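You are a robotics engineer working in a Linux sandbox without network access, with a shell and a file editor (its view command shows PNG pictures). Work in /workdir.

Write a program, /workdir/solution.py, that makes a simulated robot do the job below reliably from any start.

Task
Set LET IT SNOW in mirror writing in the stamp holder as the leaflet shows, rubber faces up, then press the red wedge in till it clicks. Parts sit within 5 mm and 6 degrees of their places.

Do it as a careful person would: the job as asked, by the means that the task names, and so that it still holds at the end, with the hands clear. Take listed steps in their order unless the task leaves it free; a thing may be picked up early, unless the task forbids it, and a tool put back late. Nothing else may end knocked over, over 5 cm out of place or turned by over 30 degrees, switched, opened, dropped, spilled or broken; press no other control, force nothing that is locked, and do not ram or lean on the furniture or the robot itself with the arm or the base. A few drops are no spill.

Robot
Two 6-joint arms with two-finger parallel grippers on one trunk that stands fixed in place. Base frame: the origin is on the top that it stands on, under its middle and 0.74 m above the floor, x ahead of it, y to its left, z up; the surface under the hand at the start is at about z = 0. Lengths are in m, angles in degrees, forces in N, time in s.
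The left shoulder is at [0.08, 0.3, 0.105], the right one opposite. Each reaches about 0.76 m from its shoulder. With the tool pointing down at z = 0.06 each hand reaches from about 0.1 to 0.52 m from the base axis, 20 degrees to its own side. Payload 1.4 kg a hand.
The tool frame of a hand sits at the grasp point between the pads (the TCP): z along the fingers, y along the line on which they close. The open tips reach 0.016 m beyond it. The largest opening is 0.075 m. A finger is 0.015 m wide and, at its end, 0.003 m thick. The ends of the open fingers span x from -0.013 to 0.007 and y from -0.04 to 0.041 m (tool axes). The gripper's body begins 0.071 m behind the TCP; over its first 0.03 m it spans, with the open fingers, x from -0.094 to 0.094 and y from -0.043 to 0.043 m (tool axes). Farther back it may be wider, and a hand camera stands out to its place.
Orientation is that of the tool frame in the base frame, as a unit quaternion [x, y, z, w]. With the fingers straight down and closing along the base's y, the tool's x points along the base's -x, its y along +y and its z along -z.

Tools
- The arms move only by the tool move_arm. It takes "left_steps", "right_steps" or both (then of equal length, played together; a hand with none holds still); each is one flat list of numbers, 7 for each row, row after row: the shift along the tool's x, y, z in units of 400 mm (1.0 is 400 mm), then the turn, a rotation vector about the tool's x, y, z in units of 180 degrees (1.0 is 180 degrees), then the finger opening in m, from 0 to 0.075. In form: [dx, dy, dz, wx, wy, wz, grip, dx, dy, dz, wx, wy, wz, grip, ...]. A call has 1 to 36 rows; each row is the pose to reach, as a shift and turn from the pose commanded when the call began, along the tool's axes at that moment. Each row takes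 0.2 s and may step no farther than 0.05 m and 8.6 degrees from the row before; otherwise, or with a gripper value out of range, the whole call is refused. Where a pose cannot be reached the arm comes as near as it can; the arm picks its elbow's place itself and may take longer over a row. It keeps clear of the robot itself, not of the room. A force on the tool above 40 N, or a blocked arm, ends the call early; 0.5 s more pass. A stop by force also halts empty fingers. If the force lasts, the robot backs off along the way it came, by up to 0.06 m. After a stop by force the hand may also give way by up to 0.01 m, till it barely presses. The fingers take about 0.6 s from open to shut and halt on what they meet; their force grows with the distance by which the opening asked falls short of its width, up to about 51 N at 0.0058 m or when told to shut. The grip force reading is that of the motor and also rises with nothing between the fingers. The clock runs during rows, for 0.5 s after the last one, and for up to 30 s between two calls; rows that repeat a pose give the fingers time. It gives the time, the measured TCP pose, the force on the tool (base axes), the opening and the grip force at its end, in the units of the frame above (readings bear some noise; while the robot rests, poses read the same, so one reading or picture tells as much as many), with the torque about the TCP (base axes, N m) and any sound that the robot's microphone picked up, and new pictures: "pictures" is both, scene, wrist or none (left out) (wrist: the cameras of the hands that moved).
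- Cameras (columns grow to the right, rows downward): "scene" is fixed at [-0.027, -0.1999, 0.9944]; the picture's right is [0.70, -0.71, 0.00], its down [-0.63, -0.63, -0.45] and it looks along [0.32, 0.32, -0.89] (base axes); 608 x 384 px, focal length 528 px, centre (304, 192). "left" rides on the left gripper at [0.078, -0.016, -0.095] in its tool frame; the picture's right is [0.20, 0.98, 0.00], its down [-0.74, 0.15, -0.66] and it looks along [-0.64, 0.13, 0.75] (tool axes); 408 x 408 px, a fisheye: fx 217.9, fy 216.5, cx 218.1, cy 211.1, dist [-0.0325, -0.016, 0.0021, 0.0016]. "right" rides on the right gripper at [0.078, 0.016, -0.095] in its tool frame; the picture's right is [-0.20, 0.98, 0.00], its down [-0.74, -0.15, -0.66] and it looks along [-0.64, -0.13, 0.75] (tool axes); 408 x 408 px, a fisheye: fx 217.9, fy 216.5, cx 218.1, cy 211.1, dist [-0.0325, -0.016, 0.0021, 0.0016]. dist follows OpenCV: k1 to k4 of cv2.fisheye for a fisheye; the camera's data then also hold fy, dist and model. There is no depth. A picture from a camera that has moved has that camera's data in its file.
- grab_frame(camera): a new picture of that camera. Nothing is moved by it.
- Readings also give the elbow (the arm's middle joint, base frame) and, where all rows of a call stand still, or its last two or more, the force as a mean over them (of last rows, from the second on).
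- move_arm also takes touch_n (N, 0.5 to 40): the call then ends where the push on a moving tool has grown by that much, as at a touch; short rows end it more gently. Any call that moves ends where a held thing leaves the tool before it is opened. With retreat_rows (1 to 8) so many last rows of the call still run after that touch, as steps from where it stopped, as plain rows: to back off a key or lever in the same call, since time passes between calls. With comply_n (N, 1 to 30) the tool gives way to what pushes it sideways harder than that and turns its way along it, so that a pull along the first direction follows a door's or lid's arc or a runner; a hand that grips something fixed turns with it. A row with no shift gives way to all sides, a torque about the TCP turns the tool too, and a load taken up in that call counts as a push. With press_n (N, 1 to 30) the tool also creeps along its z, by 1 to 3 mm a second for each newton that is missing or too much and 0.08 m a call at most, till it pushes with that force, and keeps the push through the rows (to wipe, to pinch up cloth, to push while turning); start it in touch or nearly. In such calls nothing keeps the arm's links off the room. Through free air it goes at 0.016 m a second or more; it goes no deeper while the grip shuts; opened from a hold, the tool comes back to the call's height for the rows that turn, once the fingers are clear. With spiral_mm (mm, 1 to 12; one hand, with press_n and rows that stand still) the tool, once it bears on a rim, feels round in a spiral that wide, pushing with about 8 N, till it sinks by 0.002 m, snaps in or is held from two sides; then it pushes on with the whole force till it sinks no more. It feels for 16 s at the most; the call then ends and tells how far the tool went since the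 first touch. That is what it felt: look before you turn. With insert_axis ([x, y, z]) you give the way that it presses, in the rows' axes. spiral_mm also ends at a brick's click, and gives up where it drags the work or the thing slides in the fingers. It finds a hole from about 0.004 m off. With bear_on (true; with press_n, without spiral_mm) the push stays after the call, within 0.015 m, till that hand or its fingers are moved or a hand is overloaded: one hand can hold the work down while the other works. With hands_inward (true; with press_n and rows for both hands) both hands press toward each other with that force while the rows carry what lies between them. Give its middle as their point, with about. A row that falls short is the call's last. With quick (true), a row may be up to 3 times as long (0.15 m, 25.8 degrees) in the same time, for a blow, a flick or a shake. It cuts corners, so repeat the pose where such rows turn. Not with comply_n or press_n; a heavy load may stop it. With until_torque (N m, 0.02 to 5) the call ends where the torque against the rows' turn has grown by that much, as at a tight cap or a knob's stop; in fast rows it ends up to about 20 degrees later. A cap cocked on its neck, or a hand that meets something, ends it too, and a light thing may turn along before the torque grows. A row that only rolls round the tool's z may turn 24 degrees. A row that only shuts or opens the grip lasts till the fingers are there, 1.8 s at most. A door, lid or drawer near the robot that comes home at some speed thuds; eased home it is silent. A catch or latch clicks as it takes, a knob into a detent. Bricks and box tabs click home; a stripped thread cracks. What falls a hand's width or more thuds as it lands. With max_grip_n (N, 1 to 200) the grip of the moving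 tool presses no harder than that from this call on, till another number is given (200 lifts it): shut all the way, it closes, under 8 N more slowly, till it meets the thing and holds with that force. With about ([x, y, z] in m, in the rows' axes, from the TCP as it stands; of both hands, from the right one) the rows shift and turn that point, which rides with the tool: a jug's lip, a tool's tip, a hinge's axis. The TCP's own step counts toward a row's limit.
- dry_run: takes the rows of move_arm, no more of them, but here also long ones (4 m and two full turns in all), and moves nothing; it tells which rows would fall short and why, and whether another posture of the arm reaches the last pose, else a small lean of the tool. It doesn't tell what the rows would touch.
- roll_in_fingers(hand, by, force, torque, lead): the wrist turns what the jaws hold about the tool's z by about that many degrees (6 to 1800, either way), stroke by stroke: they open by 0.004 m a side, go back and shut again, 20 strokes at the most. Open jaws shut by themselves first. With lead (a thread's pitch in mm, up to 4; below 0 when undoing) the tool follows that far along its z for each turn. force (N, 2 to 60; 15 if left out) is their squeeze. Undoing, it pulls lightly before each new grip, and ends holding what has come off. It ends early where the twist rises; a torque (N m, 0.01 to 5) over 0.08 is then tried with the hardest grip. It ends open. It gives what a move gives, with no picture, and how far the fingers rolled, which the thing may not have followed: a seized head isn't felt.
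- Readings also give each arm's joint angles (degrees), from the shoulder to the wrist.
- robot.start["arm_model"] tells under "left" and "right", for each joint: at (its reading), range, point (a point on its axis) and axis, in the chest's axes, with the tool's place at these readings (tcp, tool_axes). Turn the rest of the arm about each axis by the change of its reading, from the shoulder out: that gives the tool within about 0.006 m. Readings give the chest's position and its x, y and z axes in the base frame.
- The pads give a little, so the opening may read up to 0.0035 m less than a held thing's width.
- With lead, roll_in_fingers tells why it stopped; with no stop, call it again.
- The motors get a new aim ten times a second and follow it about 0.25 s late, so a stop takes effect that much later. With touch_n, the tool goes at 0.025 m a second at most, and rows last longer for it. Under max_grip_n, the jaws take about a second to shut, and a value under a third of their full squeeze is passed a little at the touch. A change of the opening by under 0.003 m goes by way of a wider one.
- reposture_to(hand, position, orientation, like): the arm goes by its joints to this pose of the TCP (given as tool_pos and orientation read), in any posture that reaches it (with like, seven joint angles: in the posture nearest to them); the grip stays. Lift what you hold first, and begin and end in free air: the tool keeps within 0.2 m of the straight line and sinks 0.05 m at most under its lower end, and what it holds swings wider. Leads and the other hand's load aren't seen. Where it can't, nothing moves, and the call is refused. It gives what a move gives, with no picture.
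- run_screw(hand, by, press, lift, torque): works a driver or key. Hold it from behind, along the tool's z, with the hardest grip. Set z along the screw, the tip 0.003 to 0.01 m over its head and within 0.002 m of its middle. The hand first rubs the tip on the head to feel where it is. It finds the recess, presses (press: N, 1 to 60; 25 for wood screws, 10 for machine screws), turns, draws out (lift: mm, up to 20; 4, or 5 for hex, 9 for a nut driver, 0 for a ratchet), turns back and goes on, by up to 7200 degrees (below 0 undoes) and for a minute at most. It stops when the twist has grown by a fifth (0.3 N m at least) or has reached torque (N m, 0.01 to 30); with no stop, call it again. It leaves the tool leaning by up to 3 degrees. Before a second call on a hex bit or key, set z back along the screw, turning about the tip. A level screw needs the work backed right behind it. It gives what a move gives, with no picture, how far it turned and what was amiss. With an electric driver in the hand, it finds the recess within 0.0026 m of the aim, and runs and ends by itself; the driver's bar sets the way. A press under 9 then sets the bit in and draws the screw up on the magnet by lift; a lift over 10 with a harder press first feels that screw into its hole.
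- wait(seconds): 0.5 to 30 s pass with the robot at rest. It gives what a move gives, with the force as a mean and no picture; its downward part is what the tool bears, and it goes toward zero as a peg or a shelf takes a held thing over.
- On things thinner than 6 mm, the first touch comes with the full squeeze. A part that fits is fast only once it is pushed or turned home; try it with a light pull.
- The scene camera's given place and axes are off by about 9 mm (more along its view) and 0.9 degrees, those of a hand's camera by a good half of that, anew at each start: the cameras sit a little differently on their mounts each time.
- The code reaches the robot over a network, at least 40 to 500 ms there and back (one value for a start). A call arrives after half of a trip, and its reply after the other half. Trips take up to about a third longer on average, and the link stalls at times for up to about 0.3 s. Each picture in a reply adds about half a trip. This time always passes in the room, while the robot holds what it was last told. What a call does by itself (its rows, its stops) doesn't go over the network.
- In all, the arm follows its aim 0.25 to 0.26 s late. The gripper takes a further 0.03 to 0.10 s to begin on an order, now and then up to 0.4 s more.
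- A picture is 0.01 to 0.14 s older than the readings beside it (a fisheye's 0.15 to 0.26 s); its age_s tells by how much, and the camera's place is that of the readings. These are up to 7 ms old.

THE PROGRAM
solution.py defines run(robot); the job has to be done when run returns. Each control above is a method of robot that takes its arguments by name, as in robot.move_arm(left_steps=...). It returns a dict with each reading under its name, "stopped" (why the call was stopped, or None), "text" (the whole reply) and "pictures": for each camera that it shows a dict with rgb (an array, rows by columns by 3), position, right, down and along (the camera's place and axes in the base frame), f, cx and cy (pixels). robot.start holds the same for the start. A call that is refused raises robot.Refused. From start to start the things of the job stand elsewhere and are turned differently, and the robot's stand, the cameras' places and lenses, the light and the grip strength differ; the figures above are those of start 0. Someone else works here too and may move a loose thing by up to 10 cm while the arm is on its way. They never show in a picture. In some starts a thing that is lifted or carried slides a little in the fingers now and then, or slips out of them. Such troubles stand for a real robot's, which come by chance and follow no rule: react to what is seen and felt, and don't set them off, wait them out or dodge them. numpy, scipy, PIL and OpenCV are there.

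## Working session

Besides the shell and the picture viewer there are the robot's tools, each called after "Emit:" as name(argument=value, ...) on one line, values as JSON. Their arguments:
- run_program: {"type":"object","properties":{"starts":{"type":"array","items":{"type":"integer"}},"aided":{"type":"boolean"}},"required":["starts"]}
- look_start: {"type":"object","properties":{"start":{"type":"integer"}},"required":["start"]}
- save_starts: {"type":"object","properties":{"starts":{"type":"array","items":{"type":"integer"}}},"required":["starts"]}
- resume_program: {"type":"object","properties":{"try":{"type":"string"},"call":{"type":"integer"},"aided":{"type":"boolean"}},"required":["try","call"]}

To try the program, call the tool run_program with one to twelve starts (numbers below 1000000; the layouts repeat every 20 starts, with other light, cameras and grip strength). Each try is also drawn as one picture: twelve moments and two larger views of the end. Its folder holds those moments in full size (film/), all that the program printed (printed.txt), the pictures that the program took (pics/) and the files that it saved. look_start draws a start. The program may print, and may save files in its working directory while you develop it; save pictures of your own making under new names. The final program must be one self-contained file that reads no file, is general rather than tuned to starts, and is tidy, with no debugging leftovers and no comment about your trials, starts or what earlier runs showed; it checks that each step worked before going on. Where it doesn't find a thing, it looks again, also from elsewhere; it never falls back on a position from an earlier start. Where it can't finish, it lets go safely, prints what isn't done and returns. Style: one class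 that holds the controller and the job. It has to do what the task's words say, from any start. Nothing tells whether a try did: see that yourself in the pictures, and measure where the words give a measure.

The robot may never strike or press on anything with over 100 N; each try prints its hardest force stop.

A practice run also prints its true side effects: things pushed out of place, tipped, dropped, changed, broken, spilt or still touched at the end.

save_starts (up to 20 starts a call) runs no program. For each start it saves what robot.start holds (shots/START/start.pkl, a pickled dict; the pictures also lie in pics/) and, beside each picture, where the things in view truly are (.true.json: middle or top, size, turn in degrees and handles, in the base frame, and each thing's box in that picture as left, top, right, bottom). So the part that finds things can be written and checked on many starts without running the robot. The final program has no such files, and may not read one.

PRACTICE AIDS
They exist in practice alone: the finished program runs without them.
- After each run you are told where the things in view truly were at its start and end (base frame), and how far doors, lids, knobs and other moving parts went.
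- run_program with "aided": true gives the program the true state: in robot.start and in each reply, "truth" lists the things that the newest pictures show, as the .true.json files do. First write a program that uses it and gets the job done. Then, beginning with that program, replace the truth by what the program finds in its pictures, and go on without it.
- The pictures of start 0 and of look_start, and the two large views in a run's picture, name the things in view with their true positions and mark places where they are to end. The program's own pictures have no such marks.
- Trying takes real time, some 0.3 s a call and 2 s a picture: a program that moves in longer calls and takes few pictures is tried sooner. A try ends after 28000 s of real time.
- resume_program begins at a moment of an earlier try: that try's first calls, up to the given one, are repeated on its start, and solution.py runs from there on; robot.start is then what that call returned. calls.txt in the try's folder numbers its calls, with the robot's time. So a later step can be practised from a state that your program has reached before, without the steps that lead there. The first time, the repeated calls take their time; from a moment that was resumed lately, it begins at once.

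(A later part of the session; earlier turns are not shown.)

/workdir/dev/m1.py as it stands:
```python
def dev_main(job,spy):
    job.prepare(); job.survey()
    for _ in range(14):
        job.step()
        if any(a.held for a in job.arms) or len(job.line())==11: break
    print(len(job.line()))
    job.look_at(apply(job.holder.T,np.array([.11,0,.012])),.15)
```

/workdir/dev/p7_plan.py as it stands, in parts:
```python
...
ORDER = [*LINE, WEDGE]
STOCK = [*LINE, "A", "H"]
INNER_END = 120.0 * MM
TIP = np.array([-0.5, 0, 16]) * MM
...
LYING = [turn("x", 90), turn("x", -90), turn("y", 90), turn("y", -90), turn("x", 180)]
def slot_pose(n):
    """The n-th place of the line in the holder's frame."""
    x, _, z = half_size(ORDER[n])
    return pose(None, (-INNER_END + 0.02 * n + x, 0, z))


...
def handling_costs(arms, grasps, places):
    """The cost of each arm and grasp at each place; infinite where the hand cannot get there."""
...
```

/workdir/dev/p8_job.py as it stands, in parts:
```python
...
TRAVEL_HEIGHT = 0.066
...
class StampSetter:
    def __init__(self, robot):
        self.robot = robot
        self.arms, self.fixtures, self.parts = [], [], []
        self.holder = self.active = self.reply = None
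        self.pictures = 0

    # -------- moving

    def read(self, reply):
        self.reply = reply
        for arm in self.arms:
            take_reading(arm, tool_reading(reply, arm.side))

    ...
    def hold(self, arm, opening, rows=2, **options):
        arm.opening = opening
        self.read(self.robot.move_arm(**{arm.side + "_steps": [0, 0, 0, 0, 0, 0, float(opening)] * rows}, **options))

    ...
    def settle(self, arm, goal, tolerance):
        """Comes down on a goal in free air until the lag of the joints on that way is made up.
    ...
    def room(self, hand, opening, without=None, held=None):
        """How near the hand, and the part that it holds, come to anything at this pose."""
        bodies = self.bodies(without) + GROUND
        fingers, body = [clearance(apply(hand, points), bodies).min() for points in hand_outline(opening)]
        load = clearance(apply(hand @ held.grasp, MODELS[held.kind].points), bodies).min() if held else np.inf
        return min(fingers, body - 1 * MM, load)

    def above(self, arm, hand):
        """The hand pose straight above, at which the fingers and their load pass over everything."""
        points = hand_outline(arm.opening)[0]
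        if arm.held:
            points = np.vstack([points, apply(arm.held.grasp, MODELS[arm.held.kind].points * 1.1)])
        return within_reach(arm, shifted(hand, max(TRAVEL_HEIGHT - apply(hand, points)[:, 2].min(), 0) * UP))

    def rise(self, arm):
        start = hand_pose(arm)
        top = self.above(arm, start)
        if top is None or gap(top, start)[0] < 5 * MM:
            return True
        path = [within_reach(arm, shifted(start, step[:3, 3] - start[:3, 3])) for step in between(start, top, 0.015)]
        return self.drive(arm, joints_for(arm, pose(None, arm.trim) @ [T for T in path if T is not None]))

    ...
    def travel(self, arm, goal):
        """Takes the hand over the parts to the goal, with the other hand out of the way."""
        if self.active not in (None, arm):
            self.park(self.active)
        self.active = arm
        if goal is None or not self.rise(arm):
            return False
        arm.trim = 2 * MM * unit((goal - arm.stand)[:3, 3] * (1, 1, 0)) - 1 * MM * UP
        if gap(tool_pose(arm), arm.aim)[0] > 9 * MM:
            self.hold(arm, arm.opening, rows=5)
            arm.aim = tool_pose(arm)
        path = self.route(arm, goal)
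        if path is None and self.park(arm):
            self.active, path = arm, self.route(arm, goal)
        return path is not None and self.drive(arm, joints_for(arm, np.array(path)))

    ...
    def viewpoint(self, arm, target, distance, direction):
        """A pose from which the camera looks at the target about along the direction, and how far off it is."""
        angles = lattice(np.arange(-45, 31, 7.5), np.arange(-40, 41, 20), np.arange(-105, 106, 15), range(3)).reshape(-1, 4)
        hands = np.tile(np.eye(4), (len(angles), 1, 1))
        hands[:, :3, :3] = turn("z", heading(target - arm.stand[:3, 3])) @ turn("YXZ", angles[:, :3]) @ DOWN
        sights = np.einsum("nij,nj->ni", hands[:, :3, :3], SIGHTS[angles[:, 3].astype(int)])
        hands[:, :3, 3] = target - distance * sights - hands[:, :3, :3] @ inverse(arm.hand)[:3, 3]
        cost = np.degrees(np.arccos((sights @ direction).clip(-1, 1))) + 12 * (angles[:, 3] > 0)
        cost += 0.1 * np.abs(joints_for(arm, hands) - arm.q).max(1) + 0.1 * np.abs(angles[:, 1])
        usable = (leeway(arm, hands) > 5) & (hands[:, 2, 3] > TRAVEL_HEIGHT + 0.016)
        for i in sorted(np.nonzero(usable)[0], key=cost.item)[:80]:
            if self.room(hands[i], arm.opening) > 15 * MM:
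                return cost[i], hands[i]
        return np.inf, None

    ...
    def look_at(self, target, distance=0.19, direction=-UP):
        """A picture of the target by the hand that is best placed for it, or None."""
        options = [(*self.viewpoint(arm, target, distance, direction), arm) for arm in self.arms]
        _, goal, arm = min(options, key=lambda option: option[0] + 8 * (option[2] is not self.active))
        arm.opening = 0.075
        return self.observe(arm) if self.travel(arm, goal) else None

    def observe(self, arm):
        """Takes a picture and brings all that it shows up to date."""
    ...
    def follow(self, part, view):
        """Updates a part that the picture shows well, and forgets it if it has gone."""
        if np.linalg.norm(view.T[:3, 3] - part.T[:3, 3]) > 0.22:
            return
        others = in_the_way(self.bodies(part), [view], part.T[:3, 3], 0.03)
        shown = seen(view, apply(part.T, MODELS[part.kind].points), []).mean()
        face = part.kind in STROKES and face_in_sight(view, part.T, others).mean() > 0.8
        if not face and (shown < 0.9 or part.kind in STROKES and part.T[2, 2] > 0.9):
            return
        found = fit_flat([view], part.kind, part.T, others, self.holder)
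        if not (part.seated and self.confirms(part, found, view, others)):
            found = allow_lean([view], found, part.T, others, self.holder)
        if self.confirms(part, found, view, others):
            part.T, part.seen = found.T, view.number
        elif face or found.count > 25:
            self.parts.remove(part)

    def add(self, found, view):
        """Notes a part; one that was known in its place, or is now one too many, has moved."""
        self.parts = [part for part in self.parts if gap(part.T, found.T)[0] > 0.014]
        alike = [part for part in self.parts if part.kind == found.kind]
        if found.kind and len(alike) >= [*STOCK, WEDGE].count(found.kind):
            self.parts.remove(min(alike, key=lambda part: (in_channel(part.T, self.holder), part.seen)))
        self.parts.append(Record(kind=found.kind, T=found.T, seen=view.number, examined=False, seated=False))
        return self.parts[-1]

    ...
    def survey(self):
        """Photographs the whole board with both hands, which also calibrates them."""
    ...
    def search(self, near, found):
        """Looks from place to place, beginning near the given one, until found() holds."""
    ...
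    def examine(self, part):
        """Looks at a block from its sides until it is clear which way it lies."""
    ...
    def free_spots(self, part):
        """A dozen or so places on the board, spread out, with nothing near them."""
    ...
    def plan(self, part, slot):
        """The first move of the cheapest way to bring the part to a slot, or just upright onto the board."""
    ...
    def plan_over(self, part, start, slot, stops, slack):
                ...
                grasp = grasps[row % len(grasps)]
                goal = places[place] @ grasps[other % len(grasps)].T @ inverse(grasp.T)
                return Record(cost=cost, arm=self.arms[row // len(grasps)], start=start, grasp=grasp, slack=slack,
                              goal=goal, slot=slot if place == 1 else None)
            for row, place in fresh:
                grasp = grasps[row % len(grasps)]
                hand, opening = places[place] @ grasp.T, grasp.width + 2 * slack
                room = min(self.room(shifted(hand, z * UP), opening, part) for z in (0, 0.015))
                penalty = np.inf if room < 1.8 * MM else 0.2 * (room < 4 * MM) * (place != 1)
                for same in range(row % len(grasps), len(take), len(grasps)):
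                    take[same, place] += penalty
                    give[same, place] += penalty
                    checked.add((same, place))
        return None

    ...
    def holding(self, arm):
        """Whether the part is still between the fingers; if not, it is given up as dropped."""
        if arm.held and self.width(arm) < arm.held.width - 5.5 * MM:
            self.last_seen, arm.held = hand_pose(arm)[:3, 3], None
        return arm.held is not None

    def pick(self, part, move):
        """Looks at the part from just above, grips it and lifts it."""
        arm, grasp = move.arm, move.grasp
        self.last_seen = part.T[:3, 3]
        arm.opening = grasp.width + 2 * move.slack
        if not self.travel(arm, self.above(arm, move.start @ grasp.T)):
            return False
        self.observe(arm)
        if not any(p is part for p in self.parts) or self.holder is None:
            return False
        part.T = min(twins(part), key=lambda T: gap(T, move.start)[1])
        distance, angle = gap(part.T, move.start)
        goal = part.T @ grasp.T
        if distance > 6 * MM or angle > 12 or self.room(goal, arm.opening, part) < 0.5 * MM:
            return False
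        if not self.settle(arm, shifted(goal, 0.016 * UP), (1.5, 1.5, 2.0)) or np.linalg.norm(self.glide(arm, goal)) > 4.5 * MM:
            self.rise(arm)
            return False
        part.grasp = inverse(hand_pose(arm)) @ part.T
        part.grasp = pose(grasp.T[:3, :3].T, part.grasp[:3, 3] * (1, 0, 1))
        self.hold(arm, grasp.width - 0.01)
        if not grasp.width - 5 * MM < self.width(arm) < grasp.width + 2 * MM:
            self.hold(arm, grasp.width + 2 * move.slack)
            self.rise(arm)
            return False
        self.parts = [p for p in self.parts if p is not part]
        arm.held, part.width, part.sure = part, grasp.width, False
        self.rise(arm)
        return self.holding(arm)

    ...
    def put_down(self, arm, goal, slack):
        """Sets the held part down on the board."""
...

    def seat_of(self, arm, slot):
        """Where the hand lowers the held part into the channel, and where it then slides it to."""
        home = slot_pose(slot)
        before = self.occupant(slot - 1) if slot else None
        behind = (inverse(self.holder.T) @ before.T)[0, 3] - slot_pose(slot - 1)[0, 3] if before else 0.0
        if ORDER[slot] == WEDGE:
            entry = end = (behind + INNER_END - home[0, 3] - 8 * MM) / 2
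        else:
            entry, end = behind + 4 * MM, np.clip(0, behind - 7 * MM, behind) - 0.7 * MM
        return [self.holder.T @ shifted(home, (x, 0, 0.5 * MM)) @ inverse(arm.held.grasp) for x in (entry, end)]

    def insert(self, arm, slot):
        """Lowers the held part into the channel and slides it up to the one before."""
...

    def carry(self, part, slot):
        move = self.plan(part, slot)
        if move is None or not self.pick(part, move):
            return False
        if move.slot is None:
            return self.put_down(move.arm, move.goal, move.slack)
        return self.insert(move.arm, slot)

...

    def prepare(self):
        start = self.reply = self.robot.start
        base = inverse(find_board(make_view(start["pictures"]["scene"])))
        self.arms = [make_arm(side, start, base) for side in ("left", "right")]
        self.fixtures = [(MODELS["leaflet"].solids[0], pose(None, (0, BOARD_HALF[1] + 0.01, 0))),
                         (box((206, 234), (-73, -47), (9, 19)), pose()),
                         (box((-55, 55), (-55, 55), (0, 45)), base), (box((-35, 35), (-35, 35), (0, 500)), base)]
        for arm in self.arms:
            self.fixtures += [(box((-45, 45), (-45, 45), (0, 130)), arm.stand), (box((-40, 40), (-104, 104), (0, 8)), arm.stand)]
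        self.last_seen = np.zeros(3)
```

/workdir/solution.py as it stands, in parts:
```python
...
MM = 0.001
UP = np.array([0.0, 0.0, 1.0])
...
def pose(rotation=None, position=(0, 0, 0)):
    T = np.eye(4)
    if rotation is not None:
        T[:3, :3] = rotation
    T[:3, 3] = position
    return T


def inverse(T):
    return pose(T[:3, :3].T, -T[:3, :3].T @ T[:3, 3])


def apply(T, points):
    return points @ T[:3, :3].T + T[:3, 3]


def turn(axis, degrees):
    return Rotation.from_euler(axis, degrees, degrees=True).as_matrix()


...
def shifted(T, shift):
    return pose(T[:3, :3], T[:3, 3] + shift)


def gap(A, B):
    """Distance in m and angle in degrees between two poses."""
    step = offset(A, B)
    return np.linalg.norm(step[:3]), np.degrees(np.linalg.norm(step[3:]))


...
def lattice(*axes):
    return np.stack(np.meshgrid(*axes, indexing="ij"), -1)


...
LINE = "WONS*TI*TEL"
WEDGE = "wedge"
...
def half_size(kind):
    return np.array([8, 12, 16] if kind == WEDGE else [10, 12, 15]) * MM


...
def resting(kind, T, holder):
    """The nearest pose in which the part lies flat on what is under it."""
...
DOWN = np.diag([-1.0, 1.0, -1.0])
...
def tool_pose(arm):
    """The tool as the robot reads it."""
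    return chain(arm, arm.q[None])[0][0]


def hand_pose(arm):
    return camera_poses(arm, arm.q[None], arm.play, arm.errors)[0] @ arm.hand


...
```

```bash
cd /workdir/dev; cat p6_arm.py t2.py m1.py lg2.sh s.py lib.py
```

```text
# ---------------------------------------------------------------- arms

JOINTS = [0, 1, 3, 4, 5, 6]
STRETCHED = np.array([[0, 0, 90, 0, 90, 0.0]])
DOWN = np.diag([-1.0, 1.0, -1.0])
# What is calibrated: the arm's stand and the camera's mount (m, rad), and for each joint
# its zero, gain, sag and backlash (degrees). DRIFT is how far each may wander between pictures.
DOUBT = np.r_[[0.015, 0.015, 0.005], [0.02] * 3, [0.007] * 3, [0.012] * 3, [2.0] * 6, [0.7] * 6, [3.0] * 6, [0.06] * 6]
DRIFT = np.r_[[0.0002] * 3, [0.0] * 9, [0.04] * 6, [0.0] * 18]
BACKLASH = np.array([0.13, 0.05, 0.03, 0.1, 0.13, 0.16])
FRICTION = np.array([0.2, 0.0, 0.0, 0.0, 0.52, 0.55])


def tool_reading(reply, side):
    return pose(Rotation.from_quat(reply[side + "_orientation"]).as_matrix(), reply[side + "_tool_pos"])


def make_arm(side, start, base):
    """One arm. Its readings are taken about its foot, and base is the pose of the robot."""
    data = start["arm_model"][side]
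    at, limits, points, axes = [np.array(data[key], float)[JOINTS] for key in ("at", "range", "point", "axis")]
    foot = (points[0] + start["chest position"]) * (1, 1, 0)
    origin = np.array(start["chest position"]) - foot
    tool = pose(Rotation.from_matrix(np.array(data["tool_axes"]).T).as_matrix(), data["tcp"] + origin)
    mount = inverse(tool_reading(start, side)) @ make_view(start["pictures"][side]).T
    arm = Record(side=side, at=at, limits=limits, points=points + origin, axes=unit(axes), tool=tool, foot=foot,
                 stand=shifted(base, base[:3, :3] @ foot), mount=mount, hand=inverse(mount),
                 errors=np.r_[np.zeros(30), -BACKLASH], covariance=np.diag(DOUBT ** 2), play=np.zeros(6),
                 aim=shifted(tool_reading(start, side), -foot), trim=np.zeros(3), opening=0.075, held=None, lost=0)
    (arm.rest,), (points,), (axes,) = chain(arm, STRETCHED)
    arm.bends = np.vstack([points[1:4, ::2], (points[4, 0], points[5, 2])]) @ (1, 1j)
    arm.wrist = apply(inverse(arm.rest), np.array([points[4, 0], 0, points[5, 2]]))
    arm.signs = np.sign([axes[0, 2], 1, 1, 1, axes[4, 2], axes[5, 0]])
    arm.q = solve(arm, arm.aim[None])[0]
    return arm


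def chain(arm, q):
    """Tool poses, and points and axes of the joints, for rows of joint angles."""
    T, points, axes = np.eye(4), [], []
    for point, axis, angles in zip(arm.points, arm.axes, (q - arm.at).T):
        link = np.tile(np.eye(4), (len(q), 1, 1))
        link[:, :3, :3] = Rotation.from_rotvec(np.outer(angles, axis), degrees=True).as_matrix()
        link[:, :3, 3] = point - link[:, :3, :3] @ point
        T = T @ link
        points.append(T[:, :3, :3] @ point + T[:, :3, 3])
        axes.append(T[:, :3, :3] @ axis)
    return T @ arm.tool, np.stack(points, 1), np.stack(axes, 1)


def solve(arm, tools):
    """Joint angles for tool poses; the elbow comes out straight where they are too far away."""
    wrist = tools[:, :3, :3] @ arm.wrist + tools[:, :3, 3]
    swing = np.arctan2(wrist[:, 1], wrist[:, 0])
    M = Rotation.from_rotvec(-np.outer(swing, UP)).as_matrix() @ tools[:, :3, :3] @ arm.rest[:3, :3].T
    pitch = np.arctan2(M[:, 0, 0], M[:, 2, 0]) % (2 * np.pi) - np.pi / 2
    yaw, roll = np.arcsin(M[:, 1, 0].clip(-1, 1)), np.arctan2(-M[:, 1, 2], M[:, 1, 1])
    upper, fore, link = np.diff(arm.bends)
    span = np.hypot(wrist[:, 0], wrist[:, 1]) + 1j * wrist[:, 2] - link * np.exp(-1j * pitch) - arm.bends[0]
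    cosine = (abs(span) ** 2 - abs(upper) ** 2 - abs(fore) ** 2) / (2 * abs(upper * fore))
    elbow = np.arccos(cosine.clip(-1, 1)) + np.angle(fore / upper)
    shoulder = np.angle((upper + fore * np.exp(-1j * elbow)) / span)
    return STRETCHED + arm.signs * np.degrees(np.c_[swing, shoulder, elbow, pitch - shoulder - elbow, yaw, roll])


def joint_errors(arm, q, play, errors):
    tools, points, axes = chain(arm, q)
    weight = tools[:, :3, 3] - 0.11 * tools[:, :3, 2] - 0.03 * tools[:, :3, 0]
    load = (np.cross(UP, weight[:, None] - points) * axes).sum(2)
    zero, gain, sag, backlash = errors[12:].reshape(4, 6)
    return zero + gain * (q - arm.at) / 90 + sag * load + backlash * play


def camera_poses(arm, q, play, errors):
    """Where the hand's camera truly is at these joint readings."""
    tools = chain(arm, q + joint_errors(arm, q, play, errors))[0]
    return nudge(arm.stand, errors[:6]) @ tools @ nudge(arm.mount, errors[6:12])


def tool_pose(arm):
    """The tool as the robot reads it."""
    return chain(arm, arm.q[None])[0][0]


def hand_pose(arm):
    return camera_poses(arm, arm.q[None], arm.play, arm.errors)[0] @ arm.hand


def joints_for(arm, hands, play=0.0):
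    """The joint readings that truly bring the hand to these poses."""
    stand, hand = nudge(arm.stand, arm.errors[:6]), nudge(arm.mount, arm.errors[6:12]) @ arm.hand
    q = solve(arm, inverse(stand) @ hands @ inverse(hand))
    return q - joint_errors(arm, q - arm.errors[12:18], play, arm.errors)


def leeway(arm, hands):
    """Degrees that the joints have to spare at these hand poses."""
    q = joints_for(arm, hands)
    return np.minimum(q - arm.limits[:, 0] - (0, 0, 25, 0, 15, 0), arm.limits[:, 1] - q - (0, 0, 10, 0, 15, 0)).min(1)


def within_reach(arm, hand):
    """The pose, leaning outward as little as the arm needs, or None."""
    sideways = unit(np.cross(hand[:3, 3] - arm.stand[:3, 3], UP))
    leaning = np.tile(hand, (25, 1, 1))
    leaning[:, :3, :3] = Rotation.from_rotvec(np.outer(np.arange(25) * 1.5, sideways), degrees=True).as_matrix() @ hand[:3, :3]
    reached = leeway(arm, leaning) > 1
    return leaning[reached.argmax()] if reached.any() else None


def take_reading(arm, tool):
    q = solve(arm, shifted(tool, -arm.foot)[None])[0]
    arm.play, arm.q = np.clip(arm.play + (q - arm.q) / BACKLASH / 1.5, -1, 1), q


def camera_estimate(arm):
    """The camera's expected pose, how that hangs on the errors, and its covariance."""
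    steps = np.diag(DOUBT * 1e-3)
    expected, *varied = [camera_poses(arm, arm.q[None], arm.play, arm.errors + s)[0] for s in [0, *steps]]
    rows = np.array([offset(T, expected) for T in varied]).T / steps.diagonal()
    return expected, rows, rows @ arm.covariance @ rows.T + np.diag(np.r_[[0.0003] * 3, [0.002] * 3] ** 2)


def calibrate(arm, view):
    """Sets the view's true pose from the grid or else from the arm, and learns from the difference."""
    arm.covariance = arm.covariance + np.diag(DRIFT ** 2)
    view.T, rows, spread = camera_estimate(arm)
    found = locate_on_grid(view, np.sqrt(spread[0, 0] + spread[1, 1]) + 2 * MM)
    miss = offset(view.T if found is None else found, view.T)
    view.located = found is not None and (miss @ np.linalg.solve(spread, miss) < 250 or arm.lost >= 2)
    if view.located:
        if arm.lost >= 2:
            arm.covariance = arm.covariance + np.diag(DOUBT ** 2) / 10
            _, rows, spread = camera_estimate(arm)
        gain = arm.covariance @ rows.T @ np.linalg.inv(spread)
        arm.errors, arm.covariance = arm.errors + gain @ miss, arm.covariance - gain @ spread @ gain.T
        view.T, arm.lost = found, 0
    elif found is not None:
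        arm.lost += 1


def find_fingers(arm, views):
    """The hand's pose in its camera's frame, from the fingers in the pictures, or None."""
    sights = [(Record(**{**vars(view), "T": arm.mount, "fingers": []}), hand_model(view.width)) for view in views]
    shifts = lattice(*[np.arange(-18, 18.1, 1.5) * MM] * 3).reshape(-1, 3)
    score = sum(edge_score(view, shape, pose(), shifts)[0] for view, shape in sights[:4])
    found = fit(sights, pose(None, shifts[score.argmax()]), freedom((5, 5, 5), (0.3, 0.3, 0.3)), reach=3)
    return inverse(arm.mount) @ found.T if found.edges > 0.35 else None


def hand_outline(opening):
    """Points on the fingers, and on the body and camera of the hand."""
    inner = along([(6.6, 0, -11), (6, 0, 16), (-7, 0, 16), (-26, 0, -11)], 3)
    outer = along([(6.6, 7.4, -11), (6, 2.6, 16), (-7, 2.6, 16), (-26, 5, -11)], 3)
    root = np.vstack([along(line, 8) for line in ([(6.6, 7.4, -11), (7, 20, -42), (-66, 20, -45), (-26, 5, -11)],
                                                  [(7, 0, -11), (7, 0, -42), (-66, 0, -43), (-26, 0, -11)])])
    finger = np.vstack([inner, outer, root]) + (0, opening / MM / 2, 0)
    body = lattice(np.linspace(-96, 8, 7), np.linspace(-45, 45, 7), (-53, -110, -170, -230)).reshape(-1, 3)
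    camera = lattice((70, 85, 100), (-30, -10, 10, 30), (-91, -120)).reshape(-1, 3)
    return np.vstack([finger, finger * (1, -1, 1)]) * MM, np.vstack([body, camera]) * MM


def between(A, B, stride):
    """Evenly spaced poses that lead from A to B, each within a row's reach of the one before."""
    distance, angle = gap(B, A)
    n = int(max(distance / stride, angle / 8)) + 1
    return [nudge(A, offset(B, A) * (i + 1) / n) for i in range(n)]



def tremor(arm, tool):
    """Poses of a fine sideways tremor that dies away, after which the joints do not stick short of their aim."""
    swing = np.r_[np.linspace(3.0, 1.0, 10), 0] * (-1) ** np.arange(11)
    return list(chain(arm, solve(arm, tool[None]) + np.outer(swing, FRICTION))[0])

import pickle,time,traceback
class Spy:
    def __init__(s,robot):
        s.r=robot; s.start=robot.start; s.f=open('log.txt','w'); s.truth={}; s.B=None; s.n=0; s.t=0; s.frames=[]; s.fresh={}
        s.note(robot.start)
    def log(s,*a): print(*a,file=s.f,flush=True)
    def note(s,r):
        tr=r.get('truth') or []
        for t in tr:
            if 'board' in t['name'] and s.B is None:
                s.B=pose(turn('z',t['yaw']),t['centre']); s.B[2,3]=0
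        if tr: s.fresh=tr
    def true_parts(s):
        out=[]
        for t in s.fresh:
            n=t['name']; k={'stamp holder':'holder','locking wedge':WEDGE,'snowflake stamp':'*'}.get(n) or (n[7].upper() if n.startswith('letter') else None)
            if k and s.B is not None: out.append((k,inverse(s.B)@pose(turn('z',t['yaw']),t['centre']),t.get('tilt',0)))
        return out
    def move_arm(s,**k):
        r=s.r.move_arm(**k); s.n+=1; s.note(r) if r.get('pictures') else 0; s.t=r['t']; side=[x for x in k if x.endswith('_steps')][0][:-6]
        snd=[l for l in r['text'].splitlines() if 'sound' in l.lower() or 'click' in l.lower()]
        s.log(f"      #{s.n} t{r['t']:.1f} {side[0]} rows{len(k[side+'_steps'])//7} F{np.round(r[side+'_contact_force'],0)} w{r[side+'_gripper_width']*1e3:.1f} g{r[side+'_grip_force']:.0f}",r['stopped'] or '',*snd)
        return r
    def grab_frame(s,**k):
        r=s.r.grab_frame(**k); s.n+=1; s.note(r); return r
    def __getattr__(s,n): return getattr(s.r,n)
def f6(A,B): return ' '.join(f'{x:.1f}' for x in offset(A,B)*np.r_[[1e3]*3,[57.3]*3])
def short(x):
    if isinstance(x,Record):
        if hasattr(x,'side'): return x.side
        if hasattr(x,'slack'): return f'move({x.arm.side} c{x.cost:.2f} w{x.grasp.width*1e3:.0f} slot{x.slot} to{(x.goal[:2,3]*1e3).round()})'
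        if hasattr(x,'kind'): return f'{x.kind}@{(x.T[:3,3]*1e3).round(1)}/{heading(x.T[:,0]):.0f}/up{x.T[2,2]:.2f}'
        if hasattr(x,'number'): return f'view{x.number}'
    if isinstance(x,np.ndarray): return str(((x[:3,3] if x.shape==(4,4) else x)*1e3).round(1)) if x.size<=16 else '..'
    if isinstance(x,float): return f'{x:.4g}'
    return str(x)[:30]
def traced(job,spy,names):
    depth=[0]
    def wrap(name):
        f=getattr(job,name)
        def g(*a,**k):
            spy.log(' '*depth[0]+name,*map(short,a)); depth[0]+=1; t0=time.process_time()
            try: r=f(*a,**k)
            finally: depth[0]-=1
            extra=''
            if name=='glide': extra='miss '+f6(hand_pose(a[0]),a[1])
            spy.log(' '*depth[0]+'<'+name,short(r),f'{time.process_time()-t0:.1f}s',extra)
            if name in('observe','survey'): report(job,spy,r,a[0] if a else None)
            return r
        setattr(job,name,g)
    for n in names:
        if hasattr(job,n): wrap(n)
    pic=job.picture
    def picture(arm):
        spy.prior=arm.held.grasp.copy() if arm.held else None; before=hand_pose(arm); q0=arm.q.copy(); v=pic(arm)
        spy.log(f'      view{v.number} call#{spy.n} located{int(v.located)} surprise',f6(v.T@arm.hand,before),'after',f6(v.T@arm.hand,hand_pose(arm)))
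        spy.frames.append(Record(**{k:x for k,x in vars(v).items() if k not in('image','tensor','pixels','usable')},truth=spy.true_parts(),prior=spy.prior,hand=arm.hand,side=arm.side))
        return v
    job.picture=picture
def report(job,spy,view,arm):
    tp=spy.true_parts(); out=[]
    things=[(p,p.T,'') for p in [*job.parts,job.holder] if p and view and p.seen==view.number]
    if arm and arm.held: things.append((arm.held,view.T@arm.hand@arm.held.grasp,f'HELD sure{int(arm.held.sure)} moved[{f6(arm.held.grasp,spy.prior)}] '))
    for p,T,tag in things:
        c=[t for t in tp if gap(t[1],T)[0]<0.02]
        if c:
            k,U,tilt=min(c,key=lambda t:gap(t[1],T)[0]); d=(T[:3,3]-U[:3,3])*1e3; dy=(heading(T[:,0])-heading(U[:,0])+90)%180-90
            if tag or k!=p.kind or np.abs(d).max()>0.8 or abs(dy)>1.5 or k=='holder': out.append(f"{tag}{p.kind}{'' if k==p.kind else '!='+k} e{d.round(1)} {dy:.1f} tilt{tilt}")
        elif tp: out.append(f'{tag}{p.kind} notruth')
    spy.log('        known',''.join(str(p.kind or '?')[0] for p in job.parts),'|',' ; '.join(out))
    if spy.frames and view:
        spy.frames[-1].parts=[(p.kind,p.T) for p in [*job.parts,job.holder] if p]+([(arm.held.kind,view.T@arm.hand@arm.held.grasp)] if arm.held else [])
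    H=[t[1] for t in tp if t[0]=='holder']
    if H:
        inside_=[(k,inverse(H[0])@U,tilt) for k,U,tilt in tp if k!='holder' and (np.abs((inverse(H[0])@U)[:3,3])<(.13,.02,.04)).all()]
        spy.log('        TRUE holder',short(H[0]),f'{heading(H[0][:,0]):.1f}',*[f'{k}{(U[:3,3]*1e3).round(1)}{heading(U[:,0]):.0f}/{t}' for k,U,t in sorted(inside_,key=lambda x:x[1][0,3])[-2:]])
NAMES='survey step plan pick insert put_down let_go glide travel observe examine search look_at park recover lock press verify clear'.split()
def run(robot):
    np.set_printoptions(precision=2,suppress=True,linewidth=200)
    spy=Spy(robot); job=StampSetter(spy); traced(job,spy,NAMES)
    try:
        dev_main(job,spy)
    except Exception:
        spy.log(traceback.format_exc()); print(traceback.format_exc()[-600:])
    pickle.dump(spy.frames,open('frames.pkl','wb'))
    print('t',spy.t,'calls',spy.n,'pics',job.pictures,'cpu',round(time.process_time()))
def dev_main(job,spy):
    job.prepare(); job.survey()
    for _ in range(14):
        job.step()
        if any(a.held for a in job.arms) or len(job.line())==11: break
    print(len(job.line()))
    job.look_at(apply(job.holder.T,np.array([.11,0,.012])),.15)
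#!/bin/bash
W=400 /workdir/dev/lg.sh "$1" "${2:-<survey}" | python3 -c "
import sys,re
last=''
for l in sys.stdin:
    l=l.rstrip()
    if re.match(r' ?(view|<pick True|<insert True|<step True|<put_down True)',l) and 'located0' not in l: continue
    if 'TRUE holder' in l:
        t=l.replace('TRUE holder','T')
        if prev.startswith(' known') and 'HELD' in prev: continue
        if t==last: continue
        last=l=t
    prev=l
    if l.startswith(' known'):
        items=[x.strip() for x in l.split('|')[1].split(';')]
        keep=[]
        for x in items:
            m=re.search(r'e\[(.*)\] (\S+)',x)
            if not x: continue
            if m:
                e=max(abs(float(v)) for v in m.group(1).split())
                if e<1.6 and abs(float(m.group(2)))<3.5 and '!=' not in x and 'sure0' not in x and ('moved' not in x or 'moved[0.0 0.0 0.0' in x): continue
            keep.append(x)
        if not keep: continue
        l=' '+l.split('|')[0].split()[1]+' '+' ; '.join(keep)
    print(l[:170])
"
from lib import *
F=frames(sys.argv[1]); ns=list(map(int,sys.argv[2:]))
mont([annotate(F[n])[:620,40:] for n in ns],'../v/a.png',min(len(ns),2) if len(ns)<5 else 3,1 if len(ns)<5 else .7,ns)
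import os; os.environ["OMP_NUM_THREADS"]=os.environ["OPENBLAS_NUM_THREADS"]="1"
import pickle,sys,time,glob
for _f in sorted(glob.glob('/workdir/dev/p[0-9]_*.py')): exec(compile(open(_f).read(),_f,'exec'))
from mont import mont,pics
np.set_printoptions(precision=2, suppress=True, linewidth=170)
def mmdeg(A,B): return offset(A,B)*np.r_[[1e3]*3,[57.3]*3]
def overlay(view,items,centre,half=.03,size=300,others=()):
    z=centre-view.T[:3,3]; d=np.linalg.norm(z); z/=d
    x=unit(view.T[:3,0]-z*(z@view.T[:3,0])); y=np.cross(z,x)
    g=(np.arange(size)+.5)/size*2*half-half; U,V=np.meshgrid(g,g)
    im=sample(view.rgb,project(view,centre+U[...,None]*x+V[...,None]*y),cv2.INTER_CUBIC)
    im=np.clip((im/255.)**.7*270,0,255).astype(np.uint8)
    for shape,T in items:
        P=apply(T,shape.points); k=facing(view,shape,T)&seen(view,P,others)
        for p in P[k]:
            w=p-view.T[:3,3]; w=w/(w@z)*d
            cv2.circle(im,(int((w@x+half)/2/half*size),int((w@y+half)/2/half*size)),1,(0,255,0),-1)
    return im
def kind_of(name):
    return {'stamp holder':'holder','locking wedge':WEDGE,'snowflake stamp':'*'}.get(name) or (name[7].upper() if name.startswith('letter') else None)
def tpose(t): return pose(turn('z',t['yaw']),t['centre'])
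def revive(v):
    u=make_view(dict(rgb=v.rgb,right=(1,0,0),down=(0,1,0),along=(0,0,1),position=(0,0,0),f=v.focal[0],fy=v.focal[1],cx=v.centre[0],cy=v.centre[1],dist=v.dist))
    v.image,v.tensor,v.usable,v.pixels=u.image,u.tensor,u.usable,u.pixels
    return v
def load_views():
    V,truth=pickle.load(open('/workdir/dev/V.pkl','rb'))
    return [revive(v) for v in V],truth
def load_survey(run):
    V,truth,arms=pickle.load(open(f'/workdir/runs/{run}/survey.pkl','rb'))
    b=[t for t in truth if 'board' in t['name']][0]; B=tpose(b); B[2,3]=0
    return [revive(v) for v in V],[(kind_of(t['name']),inverse(B)@tpose(t),t.get('tilt')) for t in truth if kind_of(t['name'])],arms
def frames(run):
    F=pickle.load(open(glob.glob(f'/workdir/runs/{run}*/frames.pkl')[0] if '/' not in run else run,'rb'))
    return {v.number:revive(v) for v in F}
def annotate(v,scale=2,gamma=.75):
    im=cv2.resize((np.clip((v.rgb/255.)**gamma*265,0,255)).astype(np.uint8),None,fx=scale,fy=scale,interpolation=cv2.INTER_CUBIC)
    for k,T in getattr(v,'parts',[]):
        sh=MODELS[k]; P=apply(T,sh.points); keep=facing(v,sh,T)&seen(Record(**{**vars(v),'fingers':v.fingers[:4]}),P,[])
        for p in project(v,P[keep]): cv2.circle(im,tuple(((p+.5)*scale-.5).round().astype(int)),1 if scale>2 else 0,(0,255,0),-1)
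    return im
```

```bash
cd /workdir; ls runs/020_start2 | head -20; tail -5 runs/020_start2/calls.txt; cat runs/020_start2/printed.txt | tail -30; ls start0 start0/pics; python - <<'E'
import json,glob
f=sorted(glob.glob('/workdir/shots/2/pics/*scene*.true.json'))
print(f)
t=json.load(open(f[0]))
for x in (t if isinstance(t,list) else t.get('things',t)):
    if any(k in x['name'] for k in ('wedge','holder','leaflet')): print(x)
E
```

```text
calls.txt
film
film.png
frames.pkl
log.txt
pics
printed.txt
solution.py
282 697.6 s move_arm
283 699.1 s move_arm
284 700.7 s move_arm
285 703.5 s move_arm
286 705.1 s move_arm
11
t 705.1 calls 286 pics 60 cpu 49
start0:
pics

start0/pics:
000_left.json
000_left.png
000_right.json
000_right.png
000_scene.json
000_scene.png
['/workdir/shots/2/pics/000_scene.true.json']
{'name': 'stamp holder', 'centre': [0.31, 0.02, 0.021], 'size': [0.27, 0.058, 0.024], 'yaw': -90.0, 'tilt': 0, 'foot_top_z': [0.009, 0.033], 'box': [226, 199, 372, 232]}
{'name': 'locking wedge', 'centre': [0.269, -0.238, 0.025], 'size': [0.016, 0.024, 0.032], 'yaw': -86.0, 'tilt': 0, 'foot_top_z': [0.009, 0.041], 'box': [433, 225, 446, 242]}
```

View /workdir/start0/pics/000_scene.png

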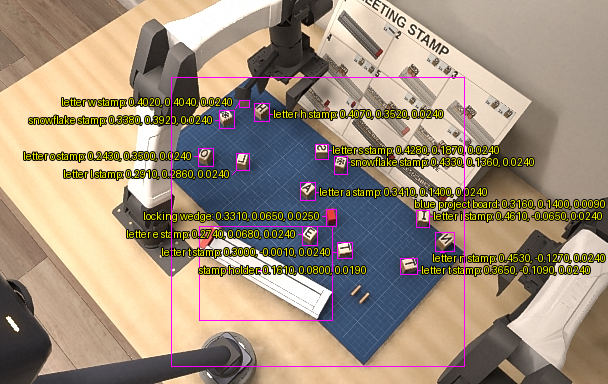

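```bash
cd /workdir/dev; python s.py 020_start2 3 7; ls ../v
```

```text
a.png
b.png
m0.png
m1.png
s0.png
s1.png
```

```bash
cd /workdir/dev; sed -n 252,262p p8_job.py; python - <<'E'
import re
s=open('p8_job.py').read()
s=s.replace('''        self.holder = self.active = self.reply = None
        self.pictures = 0
''','''        self.holder = self.active = self.reply = None
        self.pictures, self.last_seen = 0, np.zeros(3)
        self.failed, self.checked, self.locked = [], False, False
''')
s=s.replace('''        if self.active not in (None, arm):
''','''        if self.active and self.active is not arm:
''')
s=s.replace('''(hands[:, 2, 3] > TRAVEL_HEIGHT + 0.016)''','''(hands[:, 2, 3] > TRAVEL_HEIGHT + (0.04 if arm.held else 0.016))''')
s=s.replace('''        arm.opening = 0.075
        return self.observe(arm) if''','''        arm.opening = arm.opening if arm.held else 0.075
        return self.observe(arm) if''')
s=s.replace('''            self.parts.remove(part)

    def add(''','''            self.forget(part)

    def forget(self, part):
        self.parts = [other for other in self.parts if other is not part]

    def add(''')
s=s.replace("self.parts.remove(min(alike","self.forget(min(alike")
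s=s.replace("        self.parts.remove(part)\n        obstacle","        self.forget(part)\n        obstacle")
s=s.replace("        self.parts = [p for p in self.parts if p is not part]\n        arm.held,","        self.forget(part)\n        arm.held,")
s=s.replace('''        self.last_seen = part.T[:3, 3]
        self.hold(arm, part.width + 2 * slack)''','''        self.last_seen, part.examined = part.T[:3, 3], False
        self.hold(arm, part.width + 2 * slack)''')
s=s.replace('''(place != 1)
                for same''','''(place != 1)
                penalty += 0.6 * sum(np.dot(gap(hand, T), (1 / MM, 1)) < 20 for T in self.failed)
                for same''')
i=s.index('    def carry(self')
s=s[:i]+'''    def inspect_line(self):
        """Looks along the whole channel."""
        for x in (-0.085, 0.0, 0.085):
            if self.holder:
                self.look_at(apply(self.holder.T, np.array([x, 0, 0.02])), 0.15)

    def carry(self, part, slot):
        """Brings a part one move nearer to its slot, or with no slot, upright onto the board."""
        move = self.plan(part, slot)
        if move is None:
            return self.make_room(part)
        if not self.pick(part, move):
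            self.failed.append(move.start @ move.grasp.T)
        elif not (self.put_down(move.arm, move.goal, move.slack) if move.slot is None else self.insert(move.arm, slot)):
            self.failed.append(move.goal @ move.grasp.T)

    def make_room(self, part):
        """Takes a closer look at a part that cannot be gripped, and then moves its neighbour away."""
        if not part.examined:
            return self.examine(part)
        near = [p for p in self.parts if p is not part and not p.seated and p.kind not in SPARES and gap(p.T, part.T)[0] < 0.07]
        for other in sorted(near, key=lambda p: gap(p.T, part.T)[0]):
            move = self.plan(other, None)
            if move and self.pick(other, move):
                return self.put_down(move.arm, move.goal, move.slack)
        part.examined = False

    def step(self):
        """Does the next thing that the job needs."""
        if self.holder is None:
            self.search(self.last_seen, lambda: self.holder is not None)
            return self.inspect_line()
        for arm in self.arms:
            if arm.held:
                return self.set_aside(arm)
        line = self.line()
        slot = len(line)
        for part in self.parts:
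            part.seated = any(part is p for p in line)
        if slot == len(ORDER):
            return self.press(line[-1])
        if slot == len(LINE) and not self.checked:
            self.checked = True
            return self.inspect_line()
        place = self.holder.T @ slot_pose(slot)
        loose = sorted((p for p in self.parts if not p.seated), key=lambda p: gap(p.T, place)[0] + (p.T[2, 2] < 0.9))
        blocking = [p for p in loose if gap(p.T, place)[0] < 0.029 + 0.007 * (p.T[2, 2] < 0.9)]
        wanted = [p for p in loose if p.kind == ORDER[slot]] + [p for p in loose if p.kind is None]
        if not wanted:
            return self.search(self.last_seen, lambda: any(p.kind in (None, ORDER[slot]) and not p.seated for p in self.parts))
        part = next((p for p in blocking if p is not wanted[0]), wanted[0])
        if not part.examined and (part.kind is None or part.kind == WEDGE and part.T[2, 2] < 0.9):
            return self.examine(part)
        if not part.examined and blocking:
            part.examined = True
            return self.look_at(part.T[:3, 3], 0.14)
        return self.carry(part, slot if part is wanted[0] and part.kind else None)

'''+s[s.index('    def prepare(self'):]
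s=s.replace('''        self.last_seen = np.zeros(3)
''','')
s=s.replace('''    def seat_of(self''','''    def set_aside(self, arm):
        """Puts the held part down wherever there is room; as a last resort, lets go just above the board."""
        part = arm.held
        self.rise(arm)
        self.observe(arm)
        stops = np.array([resting(part.kind, pose(turn("z", yaw) @ R, spot), None) for spot in self.free_spots(part)
                          for R in (np.eye(3), *LYING) for yaw in range(0, 360, 30)])
        costs = handling_costs([arm], [Record(T=inverse(part.grasp), cost=0)], stops)[0]
        costs += np.linalg.norm(stops[:, :3, 3] - hand_pose(arm)[:3, 3], axis=1) + (stops[:, 2, 2] < 0.9)
        goals = (stops[i] for i in np.argsort(costs) if costs[i] < np.inf
                 and self.room(stops[i] @ inverse(part.grasp), part.width + 0.012) > 1 * MM)
        for goal in itertools.islice(goals, 3):
            if not self.holding(arm) or self.put_down(arm, goal, 6 * MM):
                return

    def press(self, wedge):
        """Presses the wedge down with the closed fingertips until it clicks."""
        top = half_size(WEDGE)[2] * UP
        turns = [turn("z", yaw) @ DOWN @ turn("XY", tilt) for yaw in (90, 270) for tilt in lattice(*[range(-30, 31, 10)] * 2).reshape(-1, 2)]
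        ways = [Record(T=pose(R, top - R @ TIP), cost=0) for R in turns]
        best = handling_costs(self.arms, ways, wedge.T[None]).argmin()
        arm, way = self.arms[best // len(ways)], ways[best % len(ways)]
        if not self.travel(arm, self.above(arm, wedge.T @ way.T)):
            return
        self.observe(arm)
        self.hold(arm, 0.0)
        self.settle(arm, shifted(wedge.T @ way.T, 4 * MM * UP), (1.5, 1.5, 3))
        down = (-wedge.T[:3, 2] @ hand_pose(arm)[:3, :3]).tolist()
        for force in (5, 10, 15, 20, 25, 30):
            self.hold(arm, 0.0, rows=10, press_n=force, insert_axis=down)
            print(force, self.reply["text"][:600], {k: v for k, v in self.reply.items() if k not in ("text", "pictures", "truth") and "left" not in k and "right" not in k})
            if "click" in self.reply["text"]:
                self.locked = True
                break
        arm.aim = tool_pose(arm)
        self.rise(arm)

    def seat_of(self''')
open('p8_job.py','w').write(s)
s=open('p7_plan.py').read()
s=s.replace('STOCK = [*LINE, "A", "H"]','SPARES = ["A", "H"]\nSTOCK = [*LINE, *SPARES]')
open('p7_plan.py','w').write(s)
s=open('t2.py').read()
s=s.replace("'survey step plan","'set_aside make_room inspect_line survey step plan")
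s=s.replace('''def run(robot):
    np''','''def dump(job,spy):
    pickle.dump(({k:v for k,v in vars(job).items() if k not in('robot','reply') and not callable(v)},spy.B,spy.n),open(f'state{spy.n}.pkl','wb'))
def restore(job,spy,path):
    d,spy.B,spy.n=pickle.load(open(path,'rb')); vars(job).update(d); job.reply=spy.start
def run(robot):
    np''')
open('t2.py','w').write(s)
open('m1.py','w').write('''def dev_main(job,spy):
    job.prepare(); job.survey()
    for _ in range(30):
        dump(job,spy)
        if len(job.line())==12: break
        job.step()
    print(len(job.line()))
''')
E
cat p[0-9]_*.py t2.py m1.py > ../solution.py; python -c "import ast;ast.parse(open('/workdir/solution.py').read())"
```

```text
        self.parts.append(Record(kind=found.kind, T=found.T, seen=view.number, examined=False, seated=False))
        return self.parts[-1]

    def add_letters(self, view):
        read = [(s, part.T) for part in self.parts if part.kind for s in MODELS[part.kind].solids]
        frame = [(s, self.holder.T) for s in MODELS["holder"].solids] if self.holder else []
        for found in find_letters(view, self.fixtures + frame + read, self.holder):
            self.add(found, view)

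    def add_holder(self, views):
        for spot in odd_spots(views, self.bodies(), red=True):
```

Emit:
run_program(starts=[14], aided=true)

```text
start 14: the program ran to its end; ended at 757 s after 227 calls; force stops 0; side effects: none; picture: runs/021_start14/film.png
truly, at the start (base frame, m): stamp holder middle [0.31, 0.22, 0.021], turned -90.0 degrees; letter w stamp middle [0.431, 0.083, 0.024], turned -69.0 degrees; letter o stamp middle [0.336, 0.407, 0.024], turned 62.0 degrees; letter n stamp middle [0.247, 0.152, 0.024], turned 89.0 degrees; letter s stamp middle [0.466, -0.066, 0.024], turned 144.0 degrees; snowflake stamp middle [0.465, 0.223, 0.024], turned -8.0 degrees; letter t stamp middle [0.344, -0.08, 0.024], turned -46.0 degrees; letter i stamp middle [0.264, 0.045, 0.024], turned -146.0 degrees; snowflake stamp middle [0.393, 0.506, 0.024], turned -91.0 degrees; letter t stamp middle [0.509, 0.043, 0.024], turned -155.0 degrees; letter e stamp middle [0.256, 0.341, 0.024], turned 10.0 degrees; letter l stamp middle [0.24, 0.193, 0.024], turned -166.0 degrees; locking wedge middle [0.255, 0.252, 0.025], turned 8.0 degrees; letter a stamp middle [0.395, 0.22, 0.024], turned -90.0 degrees; blue project board middle [0.37, 0.22, 0.009], turned -90.0 degrees; letter h stamp middle [0.465, 0.43, 0.024], turned -90.0 degrees
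truly, at the end (base frame, m): stamp holder middle [0.31, 0.22, 0.021], turned -90.0 degrees; letter w stamp middle [0.31, 0.317, 0.031], turned -38.0 degrees; letter o stamp middle [0.334, 0.407, 0.024], turned 61.0 degrees; letter n stamp middle [0.247, 0.152, 0.024], turned 89.0 degrees; letter s stamp middle [0.466, -0.066, 0.024], turned 144.0 degrees; snowflake stamp middle [0.465, 0.223, 0.024], turned -8.0 degrees; letter t stamp middle [0.344, -0.08, 0.024], turned -46.0 degrees; letter i stamp middle [0.323, 0.045, 0.024], turned -152.0 degrees; snowflake stamp middle [0.393, 0.506, 0.024], turned -91.0 degrees; letter t stamp middle [0.509, 0.043, 0.024], turned -155.0 degrees; letter e stamp middle [0.256, 0.341, 0.024], turned 10.0 degrees; letter l stamp middle [0.24, 0.193, 0.024], turned -166.0 degrees; locking wedge middle [0.255, 0.252, 0.025], turned 8.0 degrees; blue project board middle [0.37, 0.22, 0.009], turned -90.0 degrees; letter a stamp middle [0.395, 0.22, 0.024], turned -90.0 degrees; letter h stamp middle [0.465, 0.43, 0.024], turned -90.0 degrees
0
t 756.4 calls 227 pics 73 cpu 241
```

```bash
cd /workdir/dev; cat lg.sh; ./lg2.sh 021 | head -70
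```

```text
#!/bin/bash
# compact log: lg.sh RUN [from-regex]
sed -n "/${2:-<survey}/,\$p" /workdir/runs/$1*/log.txt | grep -v "^ *<\?travel.*True\|^ *travel\|observe\|^ *glide\|^ *plan\|^step\|let_go\|^ *<\?park" | awk '/^      #/{h=$0; sub(/^ */,"",h); n=$4; if($0 ~ /topp|click|ound/) print; next} /<glide/{if(n=="rows12"||n=="rows13"||n=="rows14")next; sub(/.*miss/,""); sub(/.*F/,"F",h); sub(/ w.*/,"",h); printf "%s", " {"$1" "$2" "$3"}"; g=1; next} {if(g)print ""; g=0; print}' | sed 's/  */ /g; s/ after .*//; s/located1 //' | cut -c1-${W:-190}
<survey None 29.4s
 T [ -0. -60. 21.] 0.0
 <plan move(left c1.32 w24 slot0 to[-110. -60.]) 0.0s
 pick W@[136.6 61.2 24. ]/21/up1.00 move(left c1.32 w24 slot0 to[-110. -60.])
 #20 t73.8 r rows24 F[-2. 2. -2.] w75.0 g0 stopped in row 21 (right hand): the arm was blocked (hand on something outside); the commanded pose is now the measured one
 {-0.3 -2.4 -1.7} {0.3 0.4 -2.7} {-0.8 -0.7 -3.3} {0.7 -0.3 -1.2} {0.6 -0.1 1.1}
 insert left 0
 <insert False 0.1s
<step None 1.5s
 examine None@[ 27. -129.5 24. ]/103/up1.00
 look_at [ 27. -129.5 24. ] 0.17 [ 638.6 151. -754.6]
 <look_at view10 1.2s
 look_at [ 27. -129.5 24. ] 0.17 [-638.6 -151. -754.6]
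 <look_at view11 1.9s
 <examine None 4.4s
<step None 4.4s
 examine None@[-286.1 23.2 24. ]/176/up1.00
 look_at [-286.1 23.2 24. ] 0.17 [ 45. 654.8 -754.5]
 #43 t140.6 r rows10 F[-0. 4. -1.] w74.9 g0 stopped in row 6 (right hand): the arm was blocked (forearm on something outside); the commanded pose is now the measured one
 <look_at view12 1.1s
 <examine None 1.7s
<step None 1.7s
 search [-109.8 -59.4 97.5] <function StampSetter.step.<lo
 look_at [-109.8 -59.4 20. ] 0.2
 <look_at view13 2.4s
 <search True 7.2s
 examine None@[-112.1 -14.2 24. ]/3/up1.00
 look_at [-112.1 -14.2 24. ] 0.17 [ 36.8 -655.3 -754.5]
 <look_at view14 2.3s
 look_at [-112.1 -14.2 24. ] 0.17 [ -36.8 655. -754.8]
 <look_at view15 1.6s
 look_at [-112.1 -14.2 24. ] 0.17 [-655.1 -36.8 -754.7]
 <look_at view16 2.5s
 look_at [-112.1 -14.2 24. ] 0.17 [ 655.2 36.8 -754.5]
 <look_at view17 2.6s
 <examine None 15.8s
<step None 15.8s
 <plan None 4.8s
 make_room None@[-112.5 -14.7 19.1]/-113/up-0.00
 <make_room None 0.0s
<step None 4.8s
 examine None@[-112.5 -14.7 19.1]/-113/up-0.00
 look_at [-112.5 -14.7 19.1] 0.17 [-655.7 -29.2 -754.5]
 <look_at view18 3.1s
 look_at [-112.5 -14.7 19.1] 0.17 [ 655.4 29.2 -754.7]
 <look_at view19 3.2s
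 look_at [-112.5 -14.7 19.1] 0.17 [ 29.2 -655.8 -754.4]
 <look_at view20 2.3s
 look_at [-112.5 -14.7 19.1] 0.17 [ -29.1 655.3 -754.8]
 <look_at view21 1.9s
 <examine None 17.1s
<step None 17.1s
 <plan move(left c5.45 w20 slotNone to[-240. -20.]) 5.3s
 pick None@[-112. -14.6 24. ]/-177/up-1.00 move(left c5.45 w20 slotNone to[-240. -20.])
 EOHN*TSTAwIL*? None!=W e[ 0.2 -0.4 0. ] -1.0 tilt180
 {1.2 -0.8 -2.5} {-1.0 0.6 -1.2} {-0.9 1.1 -1.1}
 put_down left [-240. -20. 21.] 0.006
 EOHN*TSTAwIL* HELD sure1 moved[0.0 0.0 0.0 0.0 0.0 0.0] None!=W e[-1. -0.5 1.7] -0.3 tilt101
 {0.5 2.0 1.7} {0.1 2.7 1.6}
 EOHN*TSTAwIL*? None!=W e[ 0.4 0.4 -0. ] -0.7 tilt90
<step None 9.7s
 examine None@[-241.6 -18.6 21. ]/-60/up-0.00
 look_at [-241.6 -18.6 21. ] 0.17 [-566.6 -331.4 -754.5]
 <look_at view25 2.5s
 look_at [-241.6 -18.6 21. ] 0.17 [ 566.3 331.2 -754.8]
 <look_at view26 1.7s
 <examine None 5.9s
<step None 5.9s
 <plan move(left c3.71 w20 slotNone to[-240. -20.]) 0.3s
 pick W@[-244.1 -19.5 20.9]/-58/up0.00 move(left c3.71 w20 slotNone to[-240. -20.])
```

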